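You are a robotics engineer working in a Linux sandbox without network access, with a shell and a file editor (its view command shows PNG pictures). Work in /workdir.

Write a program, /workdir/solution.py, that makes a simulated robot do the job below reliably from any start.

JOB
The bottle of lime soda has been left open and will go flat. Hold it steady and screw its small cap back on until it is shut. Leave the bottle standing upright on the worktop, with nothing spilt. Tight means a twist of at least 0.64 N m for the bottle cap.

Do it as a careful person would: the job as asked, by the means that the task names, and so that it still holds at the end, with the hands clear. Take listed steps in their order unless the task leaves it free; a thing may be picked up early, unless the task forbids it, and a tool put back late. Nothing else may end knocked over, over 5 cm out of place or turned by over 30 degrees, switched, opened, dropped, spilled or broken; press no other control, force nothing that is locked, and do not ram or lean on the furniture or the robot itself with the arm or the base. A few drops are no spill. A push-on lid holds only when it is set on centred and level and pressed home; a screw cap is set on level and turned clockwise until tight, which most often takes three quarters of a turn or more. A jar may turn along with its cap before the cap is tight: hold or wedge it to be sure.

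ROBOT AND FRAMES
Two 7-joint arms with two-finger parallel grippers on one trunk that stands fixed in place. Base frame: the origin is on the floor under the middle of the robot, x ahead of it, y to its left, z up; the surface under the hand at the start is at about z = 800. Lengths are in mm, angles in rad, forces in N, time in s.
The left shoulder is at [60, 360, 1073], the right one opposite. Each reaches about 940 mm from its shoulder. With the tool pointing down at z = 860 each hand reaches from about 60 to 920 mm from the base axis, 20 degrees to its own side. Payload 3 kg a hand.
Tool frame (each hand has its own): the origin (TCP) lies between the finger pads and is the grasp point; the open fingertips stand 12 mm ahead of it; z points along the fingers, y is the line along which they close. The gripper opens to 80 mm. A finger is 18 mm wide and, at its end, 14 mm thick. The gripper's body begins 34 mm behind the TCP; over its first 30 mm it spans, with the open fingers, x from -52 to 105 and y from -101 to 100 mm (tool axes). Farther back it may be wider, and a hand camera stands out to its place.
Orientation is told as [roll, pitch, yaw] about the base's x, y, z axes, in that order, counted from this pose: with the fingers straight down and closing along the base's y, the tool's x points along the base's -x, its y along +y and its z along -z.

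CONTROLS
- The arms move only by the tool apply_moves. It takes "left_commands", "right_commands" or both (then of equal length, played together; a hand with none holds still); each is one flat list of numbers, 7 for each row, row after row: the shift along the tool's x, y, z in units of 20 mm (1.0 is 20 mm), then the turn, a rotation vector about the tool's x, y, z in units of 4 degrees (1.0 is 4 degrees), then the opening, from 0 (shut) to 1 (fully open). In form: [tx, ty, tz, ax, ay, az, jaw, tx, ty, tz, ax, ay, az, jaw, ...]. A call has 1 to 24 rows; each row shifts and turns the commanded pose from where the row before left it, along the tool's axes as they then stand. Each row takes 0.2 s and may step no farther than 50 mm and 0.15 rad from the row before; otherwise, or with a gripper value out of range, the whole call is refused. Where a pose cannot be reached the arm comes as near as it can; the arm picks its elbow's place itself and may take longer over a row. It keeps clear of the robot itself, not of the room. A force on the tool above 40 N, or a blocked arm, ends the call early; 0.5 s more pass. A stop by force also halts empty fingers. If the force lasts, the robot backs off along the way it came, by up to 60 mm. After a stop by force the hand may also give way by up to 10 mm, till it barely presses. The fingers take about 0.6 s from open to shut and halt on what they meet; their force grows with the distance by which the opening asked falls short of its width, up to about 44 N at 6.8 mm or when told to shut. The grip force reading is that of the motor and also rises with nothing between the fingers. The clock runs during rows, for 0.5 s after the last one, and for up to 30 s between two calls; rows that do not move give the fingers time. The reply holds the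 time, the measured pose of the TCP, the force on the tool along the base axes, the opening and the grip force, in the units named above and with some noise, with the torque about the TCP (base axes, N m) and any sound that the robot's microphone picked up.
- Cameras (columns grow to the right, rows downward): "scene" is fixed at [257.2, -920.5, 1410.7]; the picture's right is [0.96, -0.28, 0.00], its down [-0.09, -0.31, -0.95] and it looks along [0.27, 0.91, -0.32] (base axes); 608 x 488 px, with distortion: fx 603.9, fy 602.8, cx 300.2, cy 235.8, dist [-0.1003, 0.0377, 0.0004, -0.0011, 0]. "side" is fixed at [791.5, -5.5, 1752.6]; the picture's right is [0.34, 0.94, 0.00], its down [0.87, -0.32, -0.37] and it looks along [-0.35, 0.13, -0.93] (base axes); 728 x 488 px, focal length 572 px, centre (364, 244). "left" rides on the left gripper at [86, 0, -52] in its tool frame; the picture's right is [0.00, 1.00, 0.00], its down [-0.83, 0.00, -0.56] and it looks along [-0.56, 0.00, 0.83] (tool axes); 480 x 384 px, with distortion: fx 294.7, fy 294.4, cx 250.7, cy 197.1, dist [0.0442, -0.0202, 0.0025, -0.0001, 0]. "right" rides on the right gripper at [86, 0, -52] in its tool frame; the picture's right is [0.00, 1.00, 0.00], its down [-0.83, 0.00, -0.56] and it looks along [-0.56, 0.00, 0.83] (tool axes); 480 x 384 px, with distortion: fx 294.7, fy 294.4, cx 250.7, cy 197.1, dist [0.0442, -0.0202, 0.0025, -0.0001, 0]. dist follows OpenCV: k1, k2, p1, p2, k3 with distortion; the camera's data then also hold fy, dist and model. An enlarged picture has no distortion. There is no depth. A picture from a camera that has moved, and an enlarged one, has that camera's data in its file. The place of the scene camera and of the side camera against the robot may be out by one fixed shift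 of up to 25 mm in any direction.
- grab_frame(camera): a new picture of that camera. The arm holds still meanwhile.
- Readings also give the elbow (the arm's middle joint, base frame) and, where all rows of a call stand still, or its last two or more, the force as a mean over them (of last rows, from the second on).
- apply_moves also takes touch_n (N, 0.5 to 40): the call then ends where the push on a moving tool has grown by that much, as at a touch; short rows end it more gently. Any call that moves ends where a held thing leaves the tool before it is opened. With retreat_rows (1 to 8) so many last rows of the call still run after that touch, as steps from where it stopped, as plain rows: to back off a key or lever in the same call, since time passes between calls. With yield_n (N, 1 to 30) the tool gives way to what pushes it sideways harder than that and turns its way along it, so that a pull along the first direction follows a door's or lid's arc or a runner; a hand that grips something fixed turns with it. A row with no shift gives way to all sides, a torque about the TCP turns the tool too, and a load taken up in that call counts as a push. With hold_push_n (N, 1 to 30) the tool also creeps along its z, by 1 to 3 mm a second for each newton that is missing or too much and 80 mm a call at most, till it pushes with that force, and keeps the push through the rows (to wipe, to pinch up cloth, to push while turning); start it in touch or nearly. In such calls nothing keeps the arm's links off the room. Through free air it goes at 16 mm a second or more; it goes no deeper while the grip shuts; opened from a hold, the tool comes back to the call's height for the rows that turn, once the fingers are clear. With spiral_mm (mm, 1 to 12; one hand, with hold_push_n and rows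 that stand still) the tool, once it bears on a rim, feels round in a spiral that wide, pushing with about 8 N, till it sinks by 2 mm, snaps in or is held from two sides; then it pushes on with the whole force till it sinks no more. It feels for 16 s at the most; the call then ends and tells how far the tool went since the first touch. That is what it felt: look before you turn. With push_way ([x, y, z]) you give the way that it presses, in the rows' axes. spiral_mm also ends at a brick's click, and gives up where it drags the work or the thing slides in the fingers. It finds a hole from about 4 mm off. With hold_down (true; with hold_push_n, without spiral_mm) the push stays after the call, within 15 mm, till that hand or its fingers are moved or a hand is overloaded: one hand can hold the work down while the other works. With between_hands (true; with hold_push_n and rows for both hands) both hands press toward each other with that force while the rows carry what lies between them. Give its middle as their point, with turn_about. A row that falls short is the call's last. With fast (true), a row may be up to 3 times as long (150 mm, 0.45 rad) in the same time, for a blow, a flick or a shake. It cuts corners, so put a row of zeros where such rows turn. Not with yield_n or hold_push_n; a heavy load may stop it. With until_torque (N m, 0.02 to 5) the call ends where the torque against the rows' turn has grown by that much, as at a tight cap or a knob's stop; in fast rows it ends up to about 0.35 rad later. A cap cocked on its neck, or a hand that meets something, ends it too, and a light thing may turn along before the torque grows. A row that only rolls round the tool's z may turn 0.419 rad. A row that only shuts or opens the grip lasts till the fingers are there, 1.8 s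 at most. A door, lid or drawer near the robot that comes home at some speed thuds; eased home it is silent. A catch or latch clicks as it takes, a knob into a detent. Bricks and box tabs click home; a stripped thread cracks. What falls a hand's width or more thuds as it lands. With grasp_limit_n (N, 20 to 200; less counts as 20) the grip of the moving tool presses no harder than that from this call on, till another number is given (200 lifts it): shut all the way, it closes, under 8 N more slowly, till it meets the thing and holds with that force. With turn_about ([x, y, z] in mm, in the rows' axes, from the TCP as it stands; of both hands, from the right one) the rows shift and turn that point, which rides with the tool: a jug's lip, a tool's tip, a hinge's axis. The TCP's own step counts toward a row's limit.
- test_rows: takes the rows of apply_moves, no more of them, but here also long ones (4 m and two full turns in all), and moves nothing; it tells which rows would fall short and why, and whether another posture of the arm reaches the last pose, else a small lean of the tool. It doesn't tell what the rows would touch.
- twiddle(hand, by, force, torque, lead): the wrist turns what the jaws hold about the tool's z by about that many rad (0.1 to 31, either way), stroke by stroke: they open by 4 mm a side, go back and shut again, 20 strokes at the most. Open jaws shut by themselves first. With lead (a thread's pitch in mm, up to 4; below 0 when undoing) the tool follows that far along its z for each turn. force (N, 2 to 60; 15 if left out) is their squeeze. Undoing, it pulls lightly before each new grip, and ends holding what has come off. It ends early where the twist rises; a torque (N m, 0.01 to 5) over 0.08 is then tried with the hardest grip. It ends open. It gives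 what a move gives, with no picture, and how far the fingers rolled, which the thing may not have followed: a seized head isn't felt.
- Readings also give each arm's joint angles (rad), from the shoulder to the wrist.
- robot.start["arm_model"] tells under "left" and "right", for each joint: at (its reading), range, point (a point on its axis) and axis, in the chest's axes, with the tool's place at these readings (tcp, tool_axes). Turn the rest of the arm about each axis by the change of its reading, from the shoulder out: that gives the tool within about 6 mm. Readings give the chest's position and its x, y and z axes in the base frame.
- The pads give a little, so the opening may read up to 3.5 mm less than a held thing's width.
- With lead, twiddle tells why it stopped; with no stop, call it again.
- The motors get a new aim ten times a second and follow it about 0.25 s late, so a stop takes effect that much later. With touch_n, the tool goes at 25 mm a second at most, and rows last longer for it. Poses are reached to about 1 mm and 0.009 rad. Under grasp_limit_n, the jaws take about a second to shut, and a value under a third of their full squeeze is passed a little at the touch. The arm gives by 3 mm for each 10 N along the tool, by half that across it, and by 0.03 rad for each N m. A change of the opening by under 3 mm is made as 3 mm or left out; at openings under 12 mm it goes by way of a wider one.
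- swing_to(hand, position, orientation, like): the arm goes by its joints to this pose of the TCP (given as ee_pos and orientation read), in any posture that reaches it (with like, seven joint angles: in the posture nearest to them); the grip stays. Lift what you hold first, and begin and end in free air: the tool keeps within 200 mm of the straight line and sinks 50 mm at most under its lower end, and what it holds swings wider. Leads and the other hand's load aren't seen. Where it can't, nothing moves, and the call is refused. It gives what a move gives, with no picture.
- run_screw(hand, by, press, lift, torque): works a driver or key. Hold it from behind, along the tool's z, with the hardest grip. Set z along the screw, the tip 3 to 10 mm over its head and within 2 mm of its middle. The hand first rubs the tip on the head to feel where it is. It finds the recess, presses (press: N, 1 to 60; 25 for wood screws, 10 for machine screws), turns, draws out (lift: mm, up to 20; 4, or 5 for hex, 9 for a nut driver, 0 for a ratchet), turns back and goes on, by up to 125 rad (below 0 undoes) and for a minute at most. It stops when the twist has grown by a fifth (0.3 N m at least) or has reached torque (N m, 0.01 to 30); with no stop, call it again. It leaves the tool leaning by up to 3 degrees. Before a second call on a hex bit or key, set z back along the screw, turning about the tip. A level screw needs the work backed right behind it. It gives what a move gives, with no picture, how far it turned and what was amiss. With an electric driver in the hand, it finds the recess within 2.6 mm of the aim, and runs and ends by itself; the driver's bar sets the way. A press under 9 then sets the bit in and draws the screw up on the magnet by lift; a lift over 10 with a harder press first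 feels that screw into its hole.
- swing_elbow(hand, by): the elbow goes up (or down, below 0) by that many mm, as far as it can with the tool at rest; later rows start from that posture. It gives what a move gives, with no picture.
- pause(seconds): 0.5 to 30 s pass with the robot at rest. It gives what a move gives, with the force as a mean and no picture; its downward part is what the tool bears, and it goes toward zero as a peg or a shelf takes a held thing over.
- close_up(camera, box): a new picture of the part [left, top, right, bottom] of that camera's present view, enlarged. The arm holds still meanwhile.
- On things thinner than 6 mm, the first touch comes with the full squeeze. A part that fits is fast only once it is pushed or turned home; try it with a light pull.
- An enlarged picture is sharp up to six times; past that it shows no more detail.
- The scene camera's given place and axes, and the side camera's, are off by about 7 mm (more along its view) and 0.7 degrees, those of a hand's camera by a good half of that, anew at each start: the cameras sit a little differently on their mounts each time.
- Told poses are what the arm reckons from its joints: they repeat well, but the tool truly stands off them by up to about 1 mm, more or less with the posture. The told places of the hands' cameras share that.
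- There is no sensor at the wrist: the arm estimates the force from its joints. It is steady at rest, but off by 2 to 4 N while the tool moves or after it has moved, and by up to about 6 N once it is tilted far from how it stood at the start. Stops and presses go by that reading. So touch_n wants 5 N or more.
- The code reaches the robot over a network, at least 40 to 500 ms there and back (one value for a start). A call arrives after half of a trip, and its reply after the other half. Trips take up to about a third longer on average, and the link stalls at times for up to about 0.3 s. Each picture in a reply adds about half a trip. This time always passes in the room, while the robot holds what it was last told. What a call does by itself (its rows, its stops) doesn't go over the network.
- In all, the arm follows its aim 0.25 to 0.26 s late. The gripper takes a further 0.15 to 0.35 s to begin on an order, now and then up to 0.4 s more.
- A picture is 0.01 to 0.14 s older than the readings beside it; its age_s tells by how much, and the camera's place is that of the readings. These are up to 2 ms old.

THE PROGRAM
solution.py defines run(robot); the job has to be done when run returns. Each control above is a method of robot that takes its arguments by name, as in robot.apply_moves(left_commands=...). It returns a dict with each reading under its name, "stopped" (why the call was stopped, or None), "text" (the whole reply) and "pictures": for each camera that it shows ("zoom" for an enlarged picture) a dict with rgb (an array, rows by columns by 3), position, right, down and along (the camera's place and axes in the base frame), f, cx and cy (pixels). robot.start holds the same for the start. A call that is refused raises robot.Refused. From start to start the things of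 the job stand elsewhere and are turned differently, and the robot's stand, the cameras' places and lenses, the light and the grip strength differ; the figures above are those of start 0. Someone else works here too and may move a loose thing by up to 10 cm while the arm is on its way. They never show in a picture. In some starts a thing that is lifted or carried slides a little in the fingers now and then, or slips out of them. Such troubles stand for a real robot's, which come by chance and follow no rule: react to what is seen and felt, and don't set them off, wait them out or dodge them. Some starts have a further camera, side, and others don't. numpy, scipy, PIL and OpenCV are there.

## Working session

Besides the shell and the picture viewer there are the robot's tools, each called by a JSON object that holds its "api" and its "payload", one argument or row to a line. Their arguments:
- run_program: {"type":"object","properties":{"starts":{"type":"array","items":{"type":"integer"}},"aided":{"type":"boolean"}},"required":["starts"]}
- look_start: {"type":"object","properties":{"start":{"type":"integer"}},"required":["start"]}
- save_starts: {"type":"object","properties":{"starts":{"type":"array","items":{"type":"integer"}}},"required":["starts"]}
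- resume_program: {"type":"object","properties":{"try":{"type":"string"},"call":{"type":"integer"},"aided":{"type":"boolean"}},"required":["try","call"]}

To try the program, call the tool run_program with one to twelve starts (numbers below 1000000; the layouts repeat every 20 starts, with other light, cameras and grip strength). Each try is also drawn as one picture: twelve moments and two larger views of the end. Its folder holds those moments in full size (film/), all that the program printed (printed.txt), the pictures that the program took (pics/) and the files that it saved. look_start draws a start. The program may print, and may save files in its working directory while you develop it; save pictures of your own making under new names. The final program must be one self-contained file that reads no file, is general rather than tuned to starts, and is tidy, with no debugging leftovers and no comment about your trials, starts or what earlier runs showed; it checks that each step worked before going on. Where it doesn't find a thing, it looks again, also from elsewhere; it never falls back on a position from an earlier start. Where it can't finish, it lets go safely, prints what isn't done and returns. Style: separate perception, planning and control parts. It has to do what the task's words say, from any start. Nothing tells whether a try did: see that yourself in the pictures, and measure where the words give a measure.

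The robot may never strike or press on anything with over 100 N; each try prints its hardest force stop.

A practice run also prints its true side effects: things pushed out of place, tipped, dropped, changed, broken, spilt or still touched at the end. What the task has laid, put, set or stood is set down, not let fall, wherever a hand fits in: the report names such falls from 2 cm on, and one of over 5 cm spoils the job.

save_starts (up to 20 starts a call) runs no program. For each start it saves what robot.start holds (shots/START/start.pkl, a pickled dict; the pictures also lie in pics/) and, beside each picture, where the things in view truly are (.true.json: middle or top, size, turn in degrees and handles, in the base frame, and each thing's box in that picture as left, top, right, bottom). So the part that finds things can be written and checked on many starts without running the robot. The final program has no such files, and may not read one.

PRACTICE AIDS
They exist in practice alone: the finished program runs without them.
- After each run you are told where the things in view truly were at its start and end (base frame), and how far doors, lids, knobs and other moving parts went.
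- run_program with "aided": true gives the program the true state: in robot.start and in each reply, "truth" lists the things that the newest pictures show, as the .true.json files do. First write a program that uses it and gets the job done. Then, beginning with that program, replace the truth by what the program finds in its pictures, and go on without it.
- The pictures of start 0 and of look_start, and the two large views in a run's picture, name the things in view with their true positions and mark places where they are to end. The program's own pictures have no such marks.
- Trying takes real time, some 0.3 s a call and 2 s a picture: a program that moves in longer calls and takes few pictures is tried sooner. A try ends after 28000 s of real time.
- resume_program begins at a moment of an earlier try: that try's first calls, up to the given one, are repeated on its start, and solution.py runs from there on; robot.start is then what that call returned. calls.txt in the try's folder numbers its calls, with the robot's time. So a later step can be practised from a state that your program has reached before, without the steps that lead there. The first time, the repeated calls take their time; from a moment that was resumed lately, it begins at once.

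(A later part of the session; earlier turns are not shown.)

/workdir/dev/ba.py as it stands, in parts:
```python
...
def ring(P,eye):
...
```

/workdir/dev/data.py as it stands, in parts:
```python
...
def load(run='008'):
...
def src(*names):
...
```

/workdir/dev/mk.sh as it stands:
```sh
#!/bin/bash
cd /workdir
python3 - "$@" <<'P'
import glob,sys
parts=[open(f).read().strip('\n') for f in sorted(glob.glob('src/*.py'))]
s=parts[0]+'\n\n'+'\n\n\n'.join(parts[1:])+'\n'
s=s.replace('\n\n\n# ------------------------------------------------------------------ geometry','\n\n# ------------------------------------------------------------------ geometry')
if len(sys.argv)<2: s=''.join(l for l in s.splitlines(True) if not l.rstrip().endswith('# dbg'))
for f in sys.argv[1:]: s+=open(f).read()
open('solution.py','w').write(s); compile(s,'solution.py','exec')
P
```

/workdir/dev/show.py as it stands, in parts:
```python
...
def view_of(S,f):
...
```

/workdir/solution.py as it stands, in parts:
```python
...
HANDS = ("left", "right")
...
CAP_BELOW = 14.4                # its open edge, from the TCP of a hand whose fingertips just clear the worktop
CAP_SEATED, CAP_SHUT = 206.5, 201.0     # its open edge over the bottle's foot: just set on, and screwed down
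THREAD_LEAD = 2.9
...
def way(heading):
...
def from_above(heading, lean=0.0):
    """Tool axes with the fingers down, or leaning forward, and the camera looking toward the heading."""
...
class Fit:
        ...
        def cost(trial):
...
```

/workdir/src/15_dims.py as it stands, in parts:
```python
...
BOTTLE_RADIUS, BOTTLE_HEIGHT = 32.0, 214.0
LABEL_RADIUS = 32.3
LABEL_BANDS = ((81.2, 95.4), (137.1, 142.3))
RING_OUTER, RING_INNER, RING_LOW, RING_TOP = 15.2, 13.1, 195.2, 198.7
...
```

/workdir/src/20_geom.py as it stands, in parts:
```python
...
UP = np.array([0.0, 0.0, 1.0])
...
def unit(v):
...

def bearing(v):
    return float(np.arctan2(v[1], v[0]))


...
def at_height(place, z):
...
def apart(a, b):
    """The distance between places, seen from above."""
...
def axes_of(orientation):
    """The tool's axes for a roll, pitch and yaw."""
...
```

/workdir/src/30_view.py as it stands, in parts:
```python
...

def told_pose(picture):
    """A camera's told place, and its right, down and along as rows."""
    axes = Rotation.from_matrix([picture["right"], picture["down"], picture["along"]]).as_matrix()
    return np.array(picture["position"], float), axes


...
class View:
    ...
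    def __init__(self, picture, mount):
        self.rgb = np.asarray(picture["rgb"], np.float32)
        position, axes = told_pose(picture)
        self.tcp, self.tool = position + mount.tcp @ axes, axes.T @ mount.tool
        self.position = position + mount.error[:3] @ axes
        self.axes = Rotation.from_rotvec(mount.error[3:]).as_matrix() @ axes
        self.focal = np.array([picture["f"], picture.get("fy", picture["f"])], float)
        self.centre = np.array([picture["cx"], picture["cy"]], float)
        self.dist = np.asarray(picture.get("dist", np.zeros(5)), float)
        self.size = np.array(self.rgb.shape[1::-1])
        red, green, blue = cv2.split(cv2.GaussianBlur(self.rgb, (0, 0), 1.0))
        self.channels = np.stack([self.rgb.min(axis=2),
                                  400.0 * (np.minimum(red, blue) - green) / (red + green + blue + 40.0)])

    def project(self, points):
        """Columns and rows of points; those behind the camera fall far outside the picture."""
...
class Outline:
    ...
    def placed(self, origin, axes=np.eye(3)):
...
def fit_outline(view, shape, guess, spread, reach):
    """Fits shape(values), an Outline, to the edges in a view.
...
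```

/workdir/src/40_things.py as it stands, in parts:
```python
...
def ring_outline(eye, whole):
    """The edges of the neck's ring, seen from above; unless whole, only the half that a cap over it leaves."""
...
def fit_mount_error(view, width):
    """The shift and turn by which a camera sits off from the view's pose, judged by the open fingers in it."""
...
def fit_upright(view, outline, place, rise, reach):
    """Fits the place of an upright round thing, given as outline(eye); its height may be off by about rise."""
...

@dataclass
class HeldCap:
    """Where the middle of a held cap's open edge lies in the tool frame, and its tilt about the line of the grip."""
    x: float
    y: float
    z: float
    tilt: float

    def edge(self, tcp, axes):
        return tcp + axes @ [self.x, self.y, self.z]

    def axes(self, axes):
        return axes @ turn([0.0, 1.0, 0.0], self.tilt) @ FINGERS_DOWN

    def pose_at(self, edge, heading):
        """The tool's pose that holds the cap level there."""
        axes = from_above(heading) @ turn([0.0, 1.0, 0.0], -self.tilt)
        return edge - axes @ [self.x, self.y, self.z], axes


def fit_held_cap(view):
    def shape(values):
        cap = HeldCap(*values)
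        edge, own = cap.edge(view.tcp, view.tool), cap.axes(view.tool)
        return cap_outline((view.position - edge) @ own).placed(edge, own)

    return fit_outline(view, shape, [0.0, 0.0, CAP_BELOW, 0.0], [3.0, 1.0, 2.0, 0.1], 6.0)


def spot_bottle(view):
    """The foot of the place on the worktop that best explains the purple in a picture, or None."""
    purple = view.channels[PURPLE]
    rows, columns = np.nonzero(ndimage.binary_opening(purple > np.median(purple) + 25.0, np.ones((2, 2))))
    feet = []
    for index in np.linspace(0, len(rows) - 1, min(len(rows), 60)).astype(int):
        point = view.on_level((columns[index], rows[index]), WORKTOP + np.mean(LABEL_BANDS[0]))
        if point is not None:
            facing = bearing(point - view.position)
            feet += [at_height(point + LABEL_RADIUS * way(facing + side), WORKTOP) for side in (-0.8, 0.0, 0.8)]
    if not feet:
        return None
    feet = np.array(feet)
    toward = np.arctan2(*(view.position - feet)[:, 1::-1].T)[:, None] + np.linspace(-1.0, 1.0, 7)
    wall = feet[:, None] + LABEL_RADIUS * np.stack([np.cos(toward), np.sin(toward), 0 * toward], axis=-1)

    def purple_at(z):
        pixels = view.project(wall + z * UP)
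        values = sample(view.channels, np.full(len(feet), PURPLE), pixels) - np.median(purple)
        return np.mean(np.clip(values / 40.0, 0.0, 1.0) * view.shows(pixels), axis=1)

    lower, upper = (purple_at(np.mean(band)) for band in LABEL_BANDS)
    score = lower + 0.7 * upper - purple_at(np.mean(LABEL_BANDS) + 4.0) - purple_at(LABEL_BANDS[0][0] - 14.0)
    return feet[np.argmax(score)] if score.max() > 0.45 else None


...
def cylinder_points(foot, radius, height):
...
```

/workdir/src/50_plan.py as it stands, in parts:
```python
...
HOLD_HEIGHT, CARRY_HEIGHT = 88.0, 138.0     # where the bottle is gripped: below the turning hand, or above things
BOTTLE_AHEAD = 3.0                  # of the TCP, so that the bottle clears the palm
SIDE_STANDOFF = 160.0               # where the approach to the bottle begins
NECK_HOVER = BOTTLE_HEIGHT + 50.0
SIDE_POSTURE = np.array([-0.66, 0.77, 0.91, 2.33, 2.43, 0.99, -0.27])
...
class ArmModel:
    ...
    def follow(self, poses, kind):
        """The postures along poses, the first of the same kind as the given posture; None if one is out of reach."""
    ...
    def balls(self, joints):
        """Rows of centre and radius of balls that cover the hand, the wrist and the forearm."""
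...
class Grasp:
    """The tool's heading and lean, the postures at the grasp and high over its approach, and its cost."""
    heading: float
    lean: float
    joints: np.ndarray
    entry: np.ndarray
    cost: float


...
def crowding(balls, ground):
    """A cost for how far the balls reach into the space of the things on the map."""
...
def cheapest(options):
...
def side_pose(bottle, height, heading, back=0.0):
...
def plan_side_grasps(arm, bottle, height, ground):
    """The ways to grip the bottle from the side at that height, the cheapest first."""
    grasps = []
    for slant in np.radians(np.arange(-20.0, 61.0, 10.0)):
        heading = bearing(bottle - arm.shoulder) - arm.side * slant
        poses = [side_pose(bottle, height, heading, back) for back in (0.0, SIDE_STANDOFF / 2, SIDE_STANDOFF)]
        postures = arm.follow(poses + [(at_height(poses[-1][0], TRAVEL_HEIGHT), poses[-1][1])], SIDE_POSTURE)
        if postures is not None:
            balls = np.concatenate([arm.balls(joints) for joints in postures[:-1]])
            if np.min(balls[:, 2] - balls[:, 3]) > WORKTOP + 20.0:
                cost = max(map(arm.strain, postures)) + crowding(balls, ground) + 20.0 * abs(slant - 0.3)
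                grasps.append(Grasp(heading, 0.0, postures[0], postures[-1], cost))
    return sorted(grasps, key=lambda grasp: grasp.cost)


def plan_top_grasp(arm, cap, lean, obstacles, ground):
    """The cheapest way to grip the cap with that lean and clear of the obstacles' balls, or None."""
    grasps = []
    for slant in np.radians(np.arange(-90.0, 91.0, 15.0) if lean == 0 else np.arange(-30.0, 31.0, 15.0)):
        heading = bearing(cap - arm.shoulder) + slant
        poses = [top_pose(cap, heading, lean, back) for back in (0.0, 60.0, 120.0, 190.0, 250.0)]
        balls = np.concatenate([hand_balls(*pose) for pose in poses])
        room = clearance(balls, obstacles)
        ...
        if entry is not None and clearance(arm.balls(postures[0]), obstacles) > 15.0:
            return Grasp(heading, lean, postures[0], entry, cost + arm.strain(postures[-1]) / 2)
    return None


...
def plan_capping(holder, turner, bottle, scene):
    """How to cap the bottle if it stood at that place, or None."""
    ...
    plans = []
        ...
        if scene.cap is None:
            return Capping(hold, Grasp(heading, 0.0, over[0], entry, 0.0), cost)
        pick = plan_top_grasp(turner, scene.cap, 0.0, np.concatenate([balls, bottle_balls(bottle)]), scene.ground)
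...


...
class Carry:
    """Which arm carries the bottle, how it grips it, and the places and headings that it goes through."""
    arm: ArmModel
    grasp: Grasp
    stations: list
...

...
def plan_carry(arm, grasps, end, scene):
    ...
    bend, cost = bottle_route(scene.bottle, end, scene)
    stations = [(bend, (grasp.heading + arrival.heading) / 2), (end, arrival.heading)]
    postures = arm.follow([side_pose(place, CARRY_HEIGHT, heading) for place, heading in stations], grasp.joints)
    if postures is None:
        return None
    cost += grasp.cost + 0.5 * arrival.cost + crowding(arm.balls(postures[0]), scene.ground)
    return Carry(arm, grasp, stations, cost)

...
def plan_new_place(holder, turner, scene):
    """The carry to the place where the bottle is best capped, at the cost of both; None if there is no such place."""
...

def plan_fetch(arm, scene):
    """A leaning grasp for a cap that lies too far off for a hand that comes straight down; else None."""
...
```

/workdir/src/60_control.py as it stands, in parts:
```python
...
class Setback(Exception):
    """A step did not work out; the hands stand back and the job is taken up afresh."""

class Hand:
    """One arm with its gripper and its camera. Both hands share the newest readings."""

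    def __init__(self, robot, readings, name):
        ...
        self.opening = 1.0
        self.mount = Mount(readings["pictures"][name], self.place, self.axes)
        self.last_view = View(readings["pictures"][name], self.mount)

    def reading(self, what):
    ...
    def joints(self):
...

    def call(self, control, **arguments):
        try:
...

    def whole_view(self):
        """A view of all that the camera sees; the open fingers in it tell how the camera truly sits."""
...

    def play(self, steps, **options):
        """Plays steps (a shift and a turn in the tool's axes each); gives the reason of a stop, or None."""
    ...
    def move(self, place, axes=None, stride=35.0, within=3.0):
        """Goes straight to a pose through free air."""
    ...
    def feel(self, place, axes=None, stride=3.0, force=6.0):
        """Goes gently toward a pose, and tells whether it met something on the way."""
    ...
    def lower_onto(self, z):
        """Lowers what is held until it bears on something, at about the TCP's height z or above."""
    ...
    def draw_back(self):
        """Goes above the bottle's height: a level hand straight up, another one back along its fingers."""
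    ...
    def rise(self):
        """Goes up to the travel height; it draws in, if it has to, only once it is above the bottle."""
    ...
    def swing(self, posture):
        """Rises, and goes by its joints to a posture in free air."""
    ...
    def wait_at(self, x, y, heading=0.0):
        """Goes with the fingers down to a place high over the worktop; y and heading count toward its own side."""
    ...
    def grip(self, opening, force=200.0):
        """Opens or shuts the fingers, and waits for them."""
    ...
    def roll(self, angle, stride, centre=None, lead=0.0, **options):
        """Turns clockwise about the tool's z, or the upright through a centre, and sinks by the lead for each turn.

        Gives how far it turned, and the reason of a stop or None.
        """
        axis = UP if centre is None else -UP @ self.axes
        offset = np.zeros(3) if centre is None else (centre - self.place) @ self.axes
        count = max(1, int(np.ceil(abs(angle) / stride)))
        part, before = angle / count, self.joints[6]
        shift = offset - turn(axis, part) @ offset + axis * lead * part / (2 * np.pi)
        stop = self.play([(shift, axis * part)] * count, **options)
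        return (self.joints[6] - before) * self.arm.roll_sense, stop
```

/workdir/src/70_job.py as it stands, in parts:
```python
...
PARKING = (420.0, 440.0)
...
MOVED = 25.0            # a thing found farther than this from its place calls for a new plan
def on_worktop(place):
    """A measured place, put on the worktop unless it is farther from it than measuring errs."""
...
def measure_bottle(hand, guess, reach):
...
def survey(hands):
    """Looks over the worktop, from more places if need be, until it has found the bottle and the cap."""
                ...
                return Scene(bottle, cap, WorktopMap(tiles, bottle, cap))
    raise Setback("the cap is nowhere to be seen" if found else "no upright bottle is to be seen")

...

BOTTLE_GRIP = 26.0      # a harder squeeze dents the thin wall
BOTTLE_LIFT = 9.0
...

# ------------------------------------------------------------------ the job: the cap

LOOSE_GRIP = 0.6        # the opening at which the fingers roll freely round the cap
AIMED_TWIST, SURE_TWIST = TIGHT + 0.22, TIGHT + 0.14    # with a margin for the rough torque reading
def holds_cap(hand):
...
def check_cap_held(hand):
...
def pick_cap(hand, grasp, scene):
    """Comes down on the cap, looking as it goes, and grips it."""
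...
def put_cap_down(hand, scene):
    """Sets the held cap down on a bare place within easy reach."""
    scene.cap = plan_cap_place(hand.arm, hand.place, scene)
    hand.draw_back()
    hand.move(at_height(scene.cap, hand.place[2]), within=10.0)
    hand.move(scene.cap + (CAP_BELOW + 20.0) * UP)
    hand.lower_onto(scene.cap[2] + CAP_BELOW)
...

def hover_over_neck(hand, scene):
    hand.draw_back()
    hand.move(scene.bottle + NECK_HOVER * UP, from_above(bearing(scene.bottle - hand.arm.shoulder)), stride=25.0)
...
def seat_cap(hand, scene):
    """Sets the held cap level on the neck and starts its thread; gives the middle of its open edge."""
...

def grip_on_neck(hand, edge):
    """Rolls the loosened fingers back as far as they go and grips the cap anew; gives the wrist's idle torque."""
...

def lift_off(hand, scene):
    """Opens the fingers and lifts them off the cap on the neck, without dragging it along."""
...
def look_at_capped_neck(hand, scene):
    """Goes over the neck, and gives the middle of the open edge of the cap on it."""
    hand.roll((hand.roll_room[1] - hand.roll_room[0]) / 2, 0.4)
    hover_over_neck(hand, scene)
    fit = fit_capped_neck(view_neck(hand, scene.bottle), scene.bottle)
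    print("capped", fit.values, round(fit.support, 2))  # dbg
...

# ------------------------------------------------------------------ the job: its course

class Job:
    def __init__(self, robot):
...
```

```bash
cd /workdir; cat > dev/t19.py <<'E'
from data import *
S=src()
L=pickle.load(open('/workdir/runs/019_start9/log.pkl','rb')); st=dict(L['start']); n=0
for e in L['log']:
    if e['kind']!='call': continue
    n+=1; st.update(e['reply'])
    if e['reply'].get('pictures') and (n<9 or 33<n<60):
        h=e['kw']['camera']; p=list(e['reply']['pictures'].values())[0]; T=S.axes_of(st[h+'_orientation'])
        np.set_printoptions(precision=4)
        print(n,h,e['name'],sorted(k for k in e['reply'] if k not in('pictures',))[:4],p['right']@T,p['along']@T,p['f'],p['cx'],p['cy'])
E
python3 dev/t19.py
```

```text
4 left grab_frame ['stopped', 'taken', 'text', 'truth'] [-0.0019  1.     -0.0008] [-0.5634 -0.0004  0.8261] 294.7 250.7 197.1
5 right grab_frame ['stopped', 'taken', 'text', 'truth'] [-0.0016  1.      0.    ] [-0.5635 -0.0009  0.8261] 294.7 250.7 197.1
6 left close_up ['1.86 times; it has an f, cx and cy of its own', 'stopped', 'text', 'truth'] [-0.0013  1.     -0.    ] [-0.5644 -0.0007  0.8255] 549.0 456.7 363.7
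7 left close_up ['1.86 times; it has an f, cx and cy of its own', 'stopped', 'text', 'truth'] [-0.0013  1.     -0.    ] [-0.5644 -0.0007  0.8255] 549.3 58.7 363.7
8 left close_up ['1.88 times; it has an f, cx and cy of its own', 'stopped', 'text', 'truth'] [-0.0013  1.     -0.    ] [-0.5644 -0.0007  0.8255] 552.6 459.6 39.6
34 left close_up ['2.66 times; it has an f, cx and cy of its own', 'stopped', 'text', 'truth'] [-0.0014  1.     -0.0022] [-0.5609  0.0011  0.8279] 783.9 236.9 419.5
36 left close_up ['2.04 times; it has an f, cx and cy of its own', 'stopped', 'text', 'truth'] [-0.0008  1.     -0.0016] [-0.5618  0.0009  0.8273] 602.0 234.1 300.6
38 left close_up ['1.47 times; it has an f, cx and cy of its own', 'stopped', 'text', 'truth'] [-0.0002  0.9999 -0.0021] [-0.5622  0.0015  0.827 ] 434.6 234.5 190.2
45 right close_up ['3.68 times; it has an f, cx and cy of its own', 'stopped', 'text', 'truth'] [-0.0018  1.     -0.0004] [-0.563  -0.0005  0.8265] 1083.4 263.8 369.7
47 right close_up ['2.72 times; it has an f, cx and cy of its own', 'stopped', 'text', 'truth'] [-0.0016  1.     -0.0003] [-0.563  -0.0007  0.8265] 802.4 267.4 105.6
```

```bash
cd /workdir; cp -r src /tmp/src_v3; python3 - <<'E'
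import re
def sub(path, old, new):
    s=open(path).read(); assert s.count(old)==1,(path,old,s.count(old)); open(path,'w').write(s.replace(old,new))
def between(path, a, b, new):
    s=open(path).read(); i=s.index(a); j=s.index(b,i) if b else len(s); open(path,'w').write(s[:i]+new+s[j:])

between('src/30_view.py','def told_pose','        self.focal =','''@dataclass
class Mount:
    """A hand camera's place, and its right, down and along as rows, in the tool frame."""
    position: np.ndarray
    axes: np.ndarray

    @staticmethod
    def as_told(picture, tcp, tool):
        axes = Rotation.from_matrix([picture["right"], picture["down"], picture["along"]]).as_matrix()
        return Mount((np.array(picture["position"]) - tcp) @ tool, axes @ tool)

    def corrected(self, error):
        """The mount after a shift and a turn, both in the camera's axes."""
        return Mount(self.position + error[:3] @ self.axes, Rotation.from_rotvec(error[3:]).as_matrix() @ self.axes)


class View:
    """A picture from a hand's camera, with the poses of the tool and of the camera."""

    def __init__(self, picture, mount, tcp, tool):
        self.rgb = np.asarray(picture["rgb"], np.float32)
        self.tcp, self.tool = tcp, tool
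        self.position, self.axes = tcp + tool @ mount.position, mount.axes @ tool.T
''')

sub('src/40_things.py','''def spot_bottle(view):''','''@dataclass
class HeldBottle:
    """A bottle in a level hand, in the tool frame: the point that it swings about, and the middle of its ring."""
    pivot: np.ndarray
    ring: np.ndarray

    @property
    def axis(self):
        return unit(self.ring - self.pivot)

    @property
    def length(self):
        return np.linalg.norm(self.ring - self.pivot)


def fit_held_bottle(view, held):
    """Fits the middle of the ring, for a bottle that may have slid down in the fingers and swung between them."""
    def shape(ring):
        own = levelling(view.tool @ unit(ring - held.pivot)).T
        foot = view.tcp + view.tool @ ring - RING_TOP * own[:, 2]
        return ring_outline((view.position - foot) @ own, True).placed(foot, own)

    fits = []
    for slide in (0.0, 7.0, 14.0):
        fits.append(fit_outline(view, shape, held.ring - slide * held.axis, [5.0, 5.0, 5.0], 10.0))
        if fits[-1].support > 0.8:
            break
    return max(fits, key=lambda fit: fit.support)


def spot_bottle(view):''')

sub('src/20_geom.py','''def bearing(v):''','''def levelling(axis):
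    """The matrix of the least turn that sets a nearly upright axis upright."""
    return Rotation.from_rotvec(np.cross(axis, UP)).as_matrix()


def bearing(v):''')

sub('src/15_dims.py','''LABEL_RADIUS = 32.3
''','''BOTTLE_FACETS = 12              # its wall is not quite round to the touch
LABEL_RADIUS = 32.3
''')

sub('src/60_control.py','''        self.mount = Mount(readings["pictures"][name], self.place, self.axes)
        self.last_view = View(readings["pictures"][name], self.mount)
''','''        self.picture = readings["pictures"][name]
        self.mount, self.mount_support = Mount.as_told(self.picture, self.place, self.axes), 0.0
''')
between('src/60_control.py','    def whole_view','    def play(','''    def view_of(self, picture):
        return View(picture, self.mount, self.place, self.axes)

    def settle(self):
        """Lets the arm come to rest, so that its readings tell where the camera is."""
        self.call("pause", seconds=0.5)

    def whole_view(self):
        """A view of all that the camera sees; the open fingers in it tell how the camera truly sits."""
        self.settle()
        picture = self.call("grab_frame", camera=self.name)["pictures"][self.name]
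        fit = fit_mount_error(self.view_of(picture), self.width)
        if fit.support > max(self.mount_support + 0.05, 0.5):
            self.mount, self.mount_support = self.mount.corrected(fit.values), fit.support
        return self.view_of(picture)

    def part_view(self, box):
        reply = self.call("close_up", camera=self.name, box=[float(side) for side in box])
        return self.view_of(reply["pictures"]["zoom"])

    def close_up(self, points):
        """An enlarged view that takes in the points."""
        self.settle()
        view = self.view_of(self.picture)
        pixels = view.project(points)
        low, high = pixels.min(axis=0), pixels.max(axis=0)
        half = view.size * np.clip(np.max((high - low + 8.0) / view.size), 1 / 6, 1.0) / 2
        middle = np.clip((low + high) / 2, half, view.size - half)
        return self.part_view([*(middle - half), *(middle + half)])

''')
sub('src/60_control.py','''class Hand:
''','''class Impasse(Exception):
    """The job can't be finished, and no further attempt would help."""


class Hand:
''')

sub('src/50_plan.py','BOTTLE_AHEAD = 3.0 ','BOTTLE_AHEAD = 4.0 ')
sub('src/50_plan.py','''NECK_HOVER =''','''CARRY_LEG = 22.0                    # so short that a bottle whose foot drags all the way still doesn't topple
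NECK_HOVER =''')
sub('src/50_plan.py','''    stations = [(bend, (grasp.heading + arrival.heading) / 2), (end, arrival.heading)]
    postures = arm.follow([side_pose(place, CARRY_HEIGHT, heading) for place, heading in stations], grasp.joints)
    if postures is None:
        return None
    cost += grasp.cost + 0.5 * arrival.cost + crowding(arm.balls(postures[0]), scene.ground)
''','''    places = [place for a, b in ((scene.bottle, bend), (bend, end))
              for place in np.linspace(a, b, int(apart(a, b) / CARRY_LEG) + 2)[1:]]
    stations = list(zip(places, np.linspace(grasp.heading, arrival.heading, len(places) + 1)[1:]))
    postures = arm.follow([side_pose(place, CARRY_HEIGHT, heading) for place, heading in stations], grasp.joints)
    if postures is None:
        return None
    cost += grasp.cost + 0.5 * arrival.cost + max(crowding(arm.balls(joints), scene.ground) for joints in postures)
''')

between('src/70_job.py','BOTTLE_GRIP = 26.0','# ------------------------------------------------------------------ the job: the cap','''BOTTLE_GRIP, FIRMEST_BOTTLE_GRIP = 24.0, 32.0       # a harder squeeze cracks the thin wall
BOTTLE_LIFT = 10.0


def look_at_bottle(hand, scene):
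    fit = measure_bottle(hand, scene.bottle, 15.0)
    if fit.support < 0.5 or apart(fit.values, scene.bottle) > MOVED:
        raise Setback("the bottle doesn't stand where it did")
    scene.bottle = on_worktop(fit.values)


def approach_bottle(hand, grasp, height, scene):
    """Brings the open fingers round the bottle from the side, looking as it goes."""
    hand.swing(grasp.entry)
    for back in (SIDE_STANDOFF, 105.0, 55.0):
        hand.move(*side_pose(scene.bottle, height, grasp.heading, back))
        look_at_bottle(hand, scene)
    hand.move(*side_pose(scene.bottle, height, grasp.heading, 55.0), within=1.5)
    hand.move(*side_pose(scene.bottle, height, grasp.heading), stride=12.0, within=1.0)


def grip_bottle(hand, height, heading, scene, force=BOTTLE_GRIP):
    """Grips the bottle that stands between the open fingers, from that heading."""
    hand.move(*side_pose(scene.bottle, height, heading), stride=12.0, within=1.0)
    hand.grip(0.0, force)
    if abs(hand.width - 2 * BOTTLE_RADIUS + 6.0) > 6.0:
        raise Setback("the bottle is not between the fingers")


def release_bottle(hand):
    """Opens the fingers. If one of them hangs on, the hand must stay: it would drag the bottle along."""
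    for _ in range(4):
        hand.grip(1.0)
        if hand.width > 78.8:
            return
    raise Impasse("a finger doesn't come free of the bottle")


def hold_bottle(hand, grasp, force, scene):
    """Grips the bottle across two facets, where it is narrowest and doesn't turn in the fingers.

    Trial grips from three headings tell where they lie. The hand then turns back to its heading with the bottle.
    """
    approach_bottle(hand, grasp, HOLD_HEIGHT, scene)
    phases, widths = np.radians([0.0, -120.0, 120.0]), []
    for phase in phases:
        grip_bottle(hand, HOLD_HEIGHT, grasp.heading + phase / BOTTLE_FACETS, scene)
        widths.append(hand.width)
        release_bottle(hand)
    narrowest = np.angle(-np.exp(1j * phases) @ widths) / BOTTLE_FACETS
    grip_bottle(hand, HOLD_HEIGHT, grasp.heading + narrowest + 0.03, scene, force)
    hand.move(*side_pose(scene.bottle, HOLD_HEIGHT, grasp.heading), stride=10.0, within=1.0)
    print("facets", widths, "%.0f" % np.degrees(narrowest), hand.width)  # dbg


class Load:
    """The bottle in a hand that carries it, watched through that hand's camera."""

    def __init__(self, hand, scene):
        self.hand = hand
        fit = fit_upright(self.view(), lambda eye: ring_outline(eye, True), scene.bottle, 3.0, 8.0)
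        if fit.support < 0.5:
            raise Setback("the gripped bottle's neck doesn't show")
        points = np.array([at_height(fit.values, hand.place[2]), fit.values + RING_TOP * UP])
        self.first = self.now = HeldBottle(*(points - hand.place) @ hand.axes)

    def view(self):
        return self.hand.close_up(cylinder_points(self.hand.place + 25.0 * UP, 30.0, 45.0))

    def has_slid(self):
        """Looks at the bottle; one that doesn't show counts as slid."""
        fit = fit_held_bottle(self.view(), self.now)
        if fit.support > 0.5:
            self.now = HeldBottle(self.first.pivot, fit.values)
        moved = self.now.ring - self.first.ring  # dbg
        if fit.support < 0.7 or np.linalg.norm(moved) > 1.5: print("load", moved, "%.2f" % fit.support)  # dbg
        return fit.support <= 0.5 or np.linalg.norm(self.now.ring - self.first.ring) > 3.0

    def pose(self):
        """The middle of the bottle's foot, and its axis."""
        axis = self.hand.axes @ self.now.axis
        below = CARRY_HEIGHT + self.first.length - self.now.length
        return self.hand.place + BOTTLE_AHEAD * self.hand.axes[:, 2] - below * axis, axis


def stand_bottle(hand, load, scene):
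    """Sets the carried bottle upright if it has swung, lowers it onto the worktop and opens the fingers."""
    for _ in range(3):
        foot, axis = load.pose()
        if np.linalg.norm(np.cross(axis, UP)) < 0.035:
            break
        spin = levelling(axis)
        hand.move(at_height(foot, scene.bottle[2] + 5.0) + spin @ (hand.place - foot), spin @ hand.axes, stride=6.0)
        load.has_slid()
    foot = load.pose()[0]
    hand.lower_onto(hand.place[2] - max(foot[2] - scene.bottle[2], 0.0))
    scene.bottle = at_height(foot, scene.bottle[2])
    release_bottle(hand)


def carry_bottle(hand, carry, scene):
    """Carries the bottle just above the worktop, leg by leg. If it slides, it is stood down and gripped anew."""
    approach_bottle(hand, carry.grasp, CARRY_HEIGHT, scene)
    stations, heading = list(carry.stations), carry.grasp.heading
    for _ in range(6):
        grip_bottle(hand, CARRY_HEIGHT, heading, scene)
        load = Load(hand, scene)
        try:
            hand.move(hand.place + BOTTLE_LIFT * UP, stride=3.0, within=1.5)
            while not load.has_slid() and stations:
                place, heading = stations.pop(0)
                hand.move(*side_pose(at_height(place, scene.bottle[2]), CARRY_HEIGHT + BOTTLE_LIFT, heading), stride=8.0)
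        finally:
            stand_bottle(hand, load, scene)
        if not stations:
            leave_bottle(hand, scene)
            return
    raise Setback("the bottle keeps sliding in the fingers")


def leave_bottle(hand, scene):
    """Lets go of the standing bottle, draws the hand straight back, sees that it stands, and raises the hand."""
    release_bottle(hand)
    forward = unit(at_height(hand.axes[:, 2], 0.0))
    back = np.clip(90.0 - (scene.bottle - hand.place) @ forward, 0.0, 110.0)
    hand.move(hand.place - back * forward, stride=20.0)
    try:
        look_at_bottle(hand, scene)
    finally:
        hand.rise()


''')
E
```

```text
(no output)
```

```bash
cd /workdir; cat > dev/ed.py <<'E'
def sub(path, old, new):
    path='/workdir/src/'+path; s=open(path).read(); assert s.count(old)==1,(path,old,s.count(old)); open(path,'w').write(s.replace(old,new))
def between(path, a, b, new):
    path='/workdir/src/'+path; s=open(path).read(); i=s.index(a); j=s.index(b,i) if b else len(s); open(path,'w').write(s[:i]+new+s[j:])
E
cd dev; python3 - <<'E'
from ed import *
P,J='50_plan.py','70_job.py'
sub(P,'''    """The tool's heading and lean, the postures at the grasp and high over its approach, and its cost."""
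''','''    """An arm, its tool's heading and lean, the postures at the grasp and high over its approach, and the cost."""
    arm: ArmModel
''')
sub(P,'Grasp(heading, 0.0, postures[0]','Grasp(arm, heading, 0.0, postures[0]')
sub(P,'Grasp(heading, lean,','Grasp(arm, heading, lean,')
sub(P,'Grasp(heading, 0.0, over[0]','Grasp(turner, heading, 0.0, over[0]')
sub(P,'''    """Which arm carries the bottle, how it grips it, and the places and headings that it goes through."""
    arm: ArmModel
''','''    """How the bottle is gripped for carrying, and the places and headings that it goes through."""
''')
sub(P,'Carry(arm, grasp, stations','Carry(grasp, stations')
sub(P,'''@dataclass
class Carry:''','''def pairings(arms, scene):
    """Both ways to cast the arms as holder and turner; first the one whose turner is nearer to the cap."""
    cap = scene.bottle if scene.cap is None else scene.cap
    return sorted([arms, arms[::-1]], key=lambda pair: apart(pair[1].shoulder, cap))


def plan_in_place(arms, scene):
    """The best way to cap the bottle where it stands, or None."""
    return cheapest(plan_capping(holder, turner, scene.bottle, scene) for holder, turner in pairings(arms, scene))


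@dataclass
class Carry:''')
sub(P,'''def plan_fetch(''','''def plan_better_place(arms, plan, scene):
    """A carry for the bottle if there is no plan for it where it stands, or a poor one and a better place."""
    if plan and plan.cost < 80.0:
        return None
    carry = next(filter(None, (plan_new_place(holder, turner, scene) for holder, turner in pairings(arms, scene))), None)
    return carry if carry and (plan is None or carry.cost < plan.cost) else None


def plan_fetch(''')
sub(J,'raise Setback("the cap is nowhere to be seen"','raise Impasse("the cap is nowhere to be seen"')
between(J,'def leave_bottle','# ------------------------------------------------------------------ the job: the cap','''def back_off(hand, scene):
    """Lets go of the standing bottle and draws the hand straight back from it."""
    release_bottle(hand)
    forward = unit(at_height(hand.axes[:, 2], 0.0))
    back = np.clip(90.0 - (scene.bottle - hand.place) @ forward, 0.0, 110.0)
    hand.move(hand.place - back * forward, stride=20.0)


def leave_bottle(hand, scene):
    """Backs off from the bottle, sees that it stands upright by itself, and raises the hand."""
    back_off(hand, scene)
    look_at_bottle(hand, scene)
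    hand.rise()


''')
between(J,'def grip_on_neck','def lift_off','''def grip_on_neck(hand, edge, sense):
    """Winds the wrist up for a clockwise (1) or a backward (-1) stroke and grips the cap; gives the idle torque."""
    hand.grip(LOOSE_GRIP)
    hand.move(edge + (CAP_BELOW + 3.0) * UP, from_above(hand.heading), stride=15.0, within=1.5)
    hand.roll(sense * (0.15 - hand.roll_room(-sense)), 0.4)
    hand.move(edge + CAP_BELOW * UP, from_above(hand.heading), within=0.8)
    idle = []
    for _ in range(4):
        hand.roll(sense * 0.04, 0.04)
        idle.append(hand.twist)
    hand.grip(0.0)
    check_cap_held(hand)
    return np.mean(idle)


def unscrew_cap(hand, edge, scene):
    """Turns a cap that sits loose or askew on the neck backward until a light pull lifts it off."""
    for _ in range(4):
        grip_on_neck(hand, edge, -1)
        hand.roll(0.3 - hand.roll_room(-1), 0.1, lead=THREAD_LEAD)
        edge = at_height(edge, hand.place[2] - CAP_BELOW)
        if not hand.feel(hand.place + 18.0 * UP, force=8.0):
            scene.cap = edge
            return
    raise Setback("the cap doesn't come off the neck")


def tighten(hand, idle, bottle_turns):
    """Turns on in small steps until the twist is high or has proved a passing one; gives the most that was borne.

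    The cap may slide for a while before the fingers bite again, so a falling twist doesn't end it.
    """
    twists, most = [0.0, 0.0], 0.0
    while most < AIMED_TWIST and len(twists) < (10 if most < 0.22 else 50):
        if hand.roll_room(1) < 0.1 or bottle_turns():
            break
        hand.roll(0.04, 0.04)
        twists.append(hand.twist - idle)
        most = max(most, np.mean(twists[-3:]))
    print("twists", *("%d" % (100 * t) for t in twists[2:]), "idle %.2f" % idle)  # dbg
    return most


def screw_cap(hand, holder, edge):
    """Turns the cap clockwise, stroke by stroke, until it is tight; gives the greatest twist that it bore.

    It stops short if the bottle begins to turn along, which prises the holding fingers apart.
    """
    most, rounds, widest = 0.0, 0, holder.width + 1.0
    for _ in range(8):
        idle = grip_on_neck(hand, edge, 1)
        if hand.roll(hand.roll_room(1) - 0.8, 0.1, lead=THREAD_LEAD, until_torque=0.35):
            most = max(most, tighten(hand, idle, lambda: holder.width > widest))
            rounds += most > 0.4
            if most > AIMED_TWIST or rounds == 3 or holder.width > widest:
                break
        edge = at_height(edge, hand.place[2] - CAP_BELOW)
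    return most


''')
sub(J,'''    hand.roll((hand.roll_room[1] - hand.roll_room[0]) / 2, 0.4)
    hover_over_neck(hand, scene)
''','''    hover_over_neck(hand, scene)
''')
sub(J,'''    hand.draw_back()
    hand.move(scene.bottle + NECK_HOVER * UP, from_above(bearing(scene.bottle - hand.arm.shoulder)), stride=25.0)
''','''    """Goes over the neck with the camera looking away from the shoulder; a wound-up wrist unwinds first."""
    hand.draw_back()
    if min(hand.roll_room(1), hand.roll_room(-1)) < 1.2 and abs(hand.axes[2, 2]) > 0.99:
        hand.roll((hand.roll_room(1) - hand.roll_room(-1)) / 2, 0.2)
    hand.move(scene.bottle + NECK_HOVER * UP, from_above(bearing(scene.bottle - hand.arm.shoulder)), stride=25.0)
''')
sub(J,'''# ------------------------------------------------------------------ the job: its course
''','''def is_screwed_down(edge, scene):
    return edge[2] < scene.bottle[2] + (CAP_SHUT + CAP_SEATED) / 2


def set_cap_on(hand, grasp, scene):
    """Gets the cap properly onto the neck, wherever it is now; gives the middle of its open edge."""
    if scene.cap is not None:
        pick_cap(hand, grasp, scene)
    else:
        hand.swing(grasp.entry)
        edge = look_at_capped_neck(hand, scene)
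        if is_screwed_down(edge, scene):
            return edge
        unscrew_cap(hand, edge, scene)
    return seat_cap(hand, scene)


# ------------------------------------------------------------------ the job: its course
''')
between(J,'class Job:',None,'''ATTEMPTS = 8


class Job:
    def __init__(self, robot):
        readings = dict(robot.start)
        self.hands = [Hand(robot, readings, name) for name in HANDS]
        self.arms = [hand.arm for hand in self.hands]
        self.scene = None
        self.bottle_grip = BOTTLE_GRIP
        self.tight = False

    def clear_for(self, grasp):
        """The hand that is to make the grasp, after the other one has gone out of its way."""
        hand, other = sorted(self.hands, key=lambda hand: hand.arm is not grasp.arm)
        other.wait_at(*PARKING)
        return hand, other

    def make_room(self):
        """Brings the cap and the bottle within good reach if they aren't; gives the plan for the capping."""
        scene = self.scene
        fetch = None if scene.cap is None else plan_fetch(pairings(self.arms, scene)[0][1], scene)
        if fetch:
            hand, _ = self.clear_for(fetch)
            pick_cap(hand, fetch, scene)
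            put_cap_down(hand, scene)
        plan = plan_in_place(self.arms, scene)
        carry = plan_better_place(self.arms, plan, scene)
        print("plan", scene.bottle[:2], scene.cap, plan and (round(plan.cost), int(plan.hold.arm.side)), carry and (round(carry.cost), int(carry.grasp.arm.side), carry.stations[-1][0][:2]))  # dbg
        if carry:
            hand, _ = self.clear_for(carry.grasp)
            carry_bottle(hand, carry, scene)
            plan = plan_in_place(self.arms, scene)
        if plan is None:
            raise Setback("the hands can't both get at the bottle and the cap")
        return plan

    def cap_bottle(self):
        plan, scene = self.make_room(), self.scene
        holder, turner = self.clear_for(plan.hold)
        hold_bottle(holder, plan.hold, self.bottle_grip, scene)
        twist = screw_cap(turner, holder, set_cap_on(turner, plan.pick, scene))
        lift_off(turner, scene)
        print("twist %.2f" % twist, holder.width)  # dbg
        if not is_screwed_down(look_at_capped_neck(turner, scene), scene):
            raise Setback("the cap has not gone down its thread")
        if twist < SURE_TWIST:
            self.bottle_grip = min(self.bottle_grip + 4.0, FIRMEST_BOTTLE_GRIP)
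            raise Setback("the cap is not surely tight")
        self.tight = True
        turner.grip(1.0)
        turner.wait_at(*PARKING)
        leave_bottle(holder, scene)

    def stand_back(self):
        """Sets down what the hands hold and draws them clear, the upper one first."""
        scene = self.scene
        for hand in sorted(self.hands, key=lambda hand: hand.is_level):
            if scene is None or hand.is_high:
                continue
            if hand.is_level:
                back_off(hand, scene)
                hand.rise()
                continue
            if scene.cap is not None and holds_cap(hand):
                put_cap_down(hand, scene)
            elif scene.cap is None and hand.place[2] < scene.bottle[2] + NECK_HOVER - 20.0:
                lift_off(hand, scene)
            hand.grip(1.0)
            hand.wait_at(*PARKING)

    def attempt(self):
        """Looks at how things stand and does what is left to do."""
        self.stand_back()
        self.scene = survey(self.hands)
        self.tight = self.tight and self.scene.cap is None
        if not self.tight:
            self.cap_bottle()

    def give_up(self):
        try:
            self.stand_back()
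        except (Setback, Impasse) as trouble:
            print(f"Not done: the hands are not clear, for {trouble}.")
        if self.tight:
            print("Not done: the cap is tight, but the bottle was not seen standing by itself.")
        else:
            print("Not done: the cap is not screwed on tight.")


def run(robot):
    job = Job(robot)
    for _ in range(ATTEMPTS):
        try:
            job.attempt()
            print("Done: the cap is tight and the bottle stands upright.")
            return
        except Setback as setback:
            print(f"Setback: {setback}.")
        except Impasse as impasse:
            print(f"Impasse: {impasse}.")
            break
    job.give_up()
''')
C='60_control.py'
between(C,'''    @property
    def roll_room''','''    @property
    def is_level''','')
sub(C,'''    def call(self, control''','''    def roll_room(self, sense):
        """How far the wrist can still roll about the tool's z: clockwise (1) or backward (-1)."""
        return abs((self.arm.high if sense * self.arm.roll_sense > 0 else self.arm.low)[6] - self.joints[6])

    def call(self, control''')
sub(C,'''
        Gives how far it turned, and the reason of a stop or None.
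''','''
        Gives the reason of a stop, or None.
''')
sub(C,'''        part, before = angle / count, self.joints[6]
''','''        part = angle / count
''')
sub(C,'''        stop = self.play([(shift, axis * part)] * count, **options)
        return (self.joints[6] - before) * self.arm.roll_sense, stop''','''        return self.play([(shift, axis * part)] * count, **options)''')
E
cd ..; sed -i 's/m=S.Mount(f\[.pic.\],f\[.tcp.\],f\[.tool.\]); v=S.View(f\[.pic.\],m);/m=S.Mount.as_told(f["pic"],f["tcp"],f["tool"]); v=S.View(f["pic"],m,f["tcp"],f["tool"]);/' dev/show.py; grep -n "as_told" dev/show.py; dev/mk.sh dev/tail.py; grep -n "roll_room\[" solution.py
```

```text
14:    m=S.Mount.as_told(f["pic"],f["tcp"],f["tool"]); v=S.View(f["pic"],m,f["tcp"],f["tool"]); v.position,v.axes=f['position'],f['axes']; return v
```

```bash
cd /workdir; sed -i 's/ < 1.2 and abs(hand.axes\[2, 2\]) > 0.99:/ < 1.2:/' src/70_job.py; dev/mk.sh dev/tail.py
```

```text
(no output)
```

{"api": "run_program", "payload": {
  "starts": [3,9,10,13],
  "aided": true
}}

```text
start 3: the program ran to its end; ended at 405 s after 390 calls; force stops 0; side effects: none; picture: runs/026_start3/film.png
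truly, at the start (base frame, mm): bottle of lime soda middle [611.0, -67.0, 907.0], turned -18.0 degrees
truly, at the end (base frame, mm): bottle of lime soda middle [628.0, 63.0, 907.0], turned -24.0 degrees; bottle cap middle [677.0, -125.0, 816.0], turned -133.0 degrees; glass mug middle [866.0, 216.0, 847.0], turned 118.0 degrees
truly, parts that move: top drawer slides from 0 (shut) to 360 (open) mm: 0 at the start, 0 to 0 on the way, 0 at the end; kettle switch turns from 0 (shut) to 14 (open) degrees: 0 at the start, 0 to 0 on the way, 0 at the end; kitchen scale tare button slides from 0 (shut) to 2 (open) mm: -0 at the start, -0 to -0 on the way, -0 at the end; electric kettle lid turns from 0 (shut) to 82 (open) degrees: -0 at the start, -0 to -0 on the way, -0 at the end; middle drawer slides from 0 (shut) to 360 (open) mm: 0 at the start, 0 to 0 on the way, 0 at the end
neck 0.91 1.00 0.66
plan [608.16 -69.1 ] [728.01 -82.39 800.  ] None (78, 1, array([630.,  60.]))
load [ 0.59  1.03 -0.95] 0.74
facets [57.6, 58.8, 58.4] 2 56.8
Setback: the right hand was stopped in row 4 (right hand): the held thing left the tool; the commanded pose is now the measured one.
neck 0.89 1.00 0.60
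Setback: the right hand was stopped in row 4 (right hand): the held thing left the tool; the commanded pose is now the measured one.
neck 0.89 1.00 0.67
plan [625.88  62.35] [ 689.07 -140.02  800.  ] (26, 1) None
facets [56.8, 58.4, 58.4] -0 56.8
Setback: the right hand was stopped in row 4 (right hand): the held thing left the tool; the commanded pose is now the measured one.
neck 0.90 1.00 0.57
neck 0.96 0.03 0.10
neck 0.91 1.00 0.55
neck 0.59 0.99 0.56
neck 0.96 1.00 0.60
neck 0.90 0.99 0.59
Impasse: the cap is nowhere to be seen.
Not done: the cap is not screwed on tight.

start 9: the program ran to its end; ended at 203 s after 159 calls; force stops 0; side effects: none; picture: runs/026_start9/film.png
truly, at the start (base frame, mm): bottle of lime soda middle [577.0, 159.0, 907.0], turned -161.0 degrees; bottle cap middle [730.0, -80.0, 808.0], turned 0.0 degrees
truly, at the end (base frame, mm): bottle of lime soda middle [576.0, 161.0, 907.0], turned -177.0 degrees; bottle cap middle [576.0, 161.0, 1010.0], turned 119.0 degrees
truly, parts that move: kitchen scale tare button slides from 0 (shut) to 2 (open) mm: -0 at the start, -0 to -0 on the way, -0 at the end; kettle switch turns from 0 (shut) to 14 (open) degrees: 0 at the start, 0 to 0 on the way, 0 at the end; top drawer slides from 0 (shut) to 360 (open) mm: 0 at the start, 0 to 0 on the way, 0 at the end; middle drawer slides from 0 (shut) to 360 (open) mm: 0 at the start, 0 to 0 on the way, 0 at the end
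neck 0.89 1.00 0.68
plan [575.35 160.48] [728.76 -78.96 800.  ] (56, 1) None
facets [58.2, 57.5, 57.5] 15 56.7
seat [  0.33   0.25 205.  ] [-0.82 -0.   15.4  -0.01]
twists 10 57 68 76 84 80 96 idle 0.07
twist 0.87 56.4
capped [576.65 160.64 200.3 ] 0.87
Done: the cap is tight and the bottle stands upright.

start 10: the program ran to its end; ended at 249 s after 188 calls; force stops 0; side effects: none; picture: runs/026_start10/film.png
truly, at the start (base frame, mm): bottle of lime soda middle [642.0, 165.0, 907.0], turned -12.0 degrees
truly, at the end (base frame, mm): bottle of lime soda middle [590.0, 162.0, 907.0], turned 3.0 degrees; bottle cap middle [590.0, 162.0, 1010.0], turned 125.0 degrees
truly, parts that move: kettle switch turns from 0 (shut) to 14 (open) degrees: 0 at the start, 0 to 0 on the way, 0 at the end; top drawer slides from 0 (shut) to 360 (open) mm: 0 at the start, 0 to 0 on the way, 0 at the end; kitchen scale tare button slides from 0 (shut) to 2 (open) mm: -0 at the start, -0 to -0 on the way, -0 at the end; electric kettle lid turns from 0 (shut) to 82 (open) degrees: -0 at the start, -0 to -0 on the way, -0 at the end; middle drawer slides from 0 (shut) to 360 (open) mm: 0 at the start, 0 to 0 on the way, 0 at the end
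neck 0.93 1.00 0.55
plan [640.31 164.7 ] [678.84 -80.95 800.  ] None (51, -1, array([590., 160.]))
load [ 0.31  0.26 -0.65] 0.67
load [ 0.3   0.29 -0.68] 0.67
facets [58.6, 57.5, 58.1] -12 57.5
seat [  0.05   0.76 205.96] [-0.95  0.07 15.14  0.  ]
twists 7 66 91 87 84 idle -0.15
twist 0.88 56.7
capped [590.9  161.18 200.21] 0.86
Done: the cap is tight and the bottle stands upright.

start 13: the program ran to its end; ended at 276 s after 196 calls; force stops 0; side effects: none; picture: runs/026_start13/film.png
truly, at the start (base frame, mm): bottle of lime soda middle [722.0, 54.0, 907.0], turned -151.0 degrees; glass mug middle [866.0, 166.0, 847.0], turned 118.0 degrees; bottle cap middle [730.0, -130.0, 808.0], turned 0.0 degrees
truly, at the end (base frame, mm): bottle of lime soda middle [631.0, 77.0, 907.0], turned -144.0 degrees; bottle cap middle [631.0, 77.0, 1010.0], turned 115.0 degrees
truly, parts that move: top drawer slides from 0 (shut) to 360 (open) mm: 0 at the start, 0 to 0 on the way, 0 at the end; kettle switch turns from 0 (shut) to 14 (open) degrees: 0 at the start, 0 to 0 on the way, 0 at the end; kitchen scale tare button slides from 0 (shut) to 2 (open) mm: -0 at the start, -0 to -0 on the way, -0 at the end; electric kettle lid turns from 0 (shut) to 82 (open) degrees: -0 at the start, -0 to -0 on the way, -0 at the end; middle drawer slides from 0 (shut) to 360 (open) mm: 0 at the start, 0 to 0 on the way, 0 at the end
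neck 0.94 0.97 0.55
plan [721.27  55.29] [ 729.26 -129.22  800.  ] None (58, -1, array([630.,  80.]))
facets [57.4, 57.4, 58.1] -5 56.6
seat [ -0.04   0.58 206.21] [-0.25  0.03 14.78 -0.01]
twists 23 37 63 56 61 74 48 66 72 77 82 91 89 idle 0.13
twist 0.88 56.6
capped [631.58  78.04 200.12] 0.85
Done: the cap is tight and the bottle stands upright.
```

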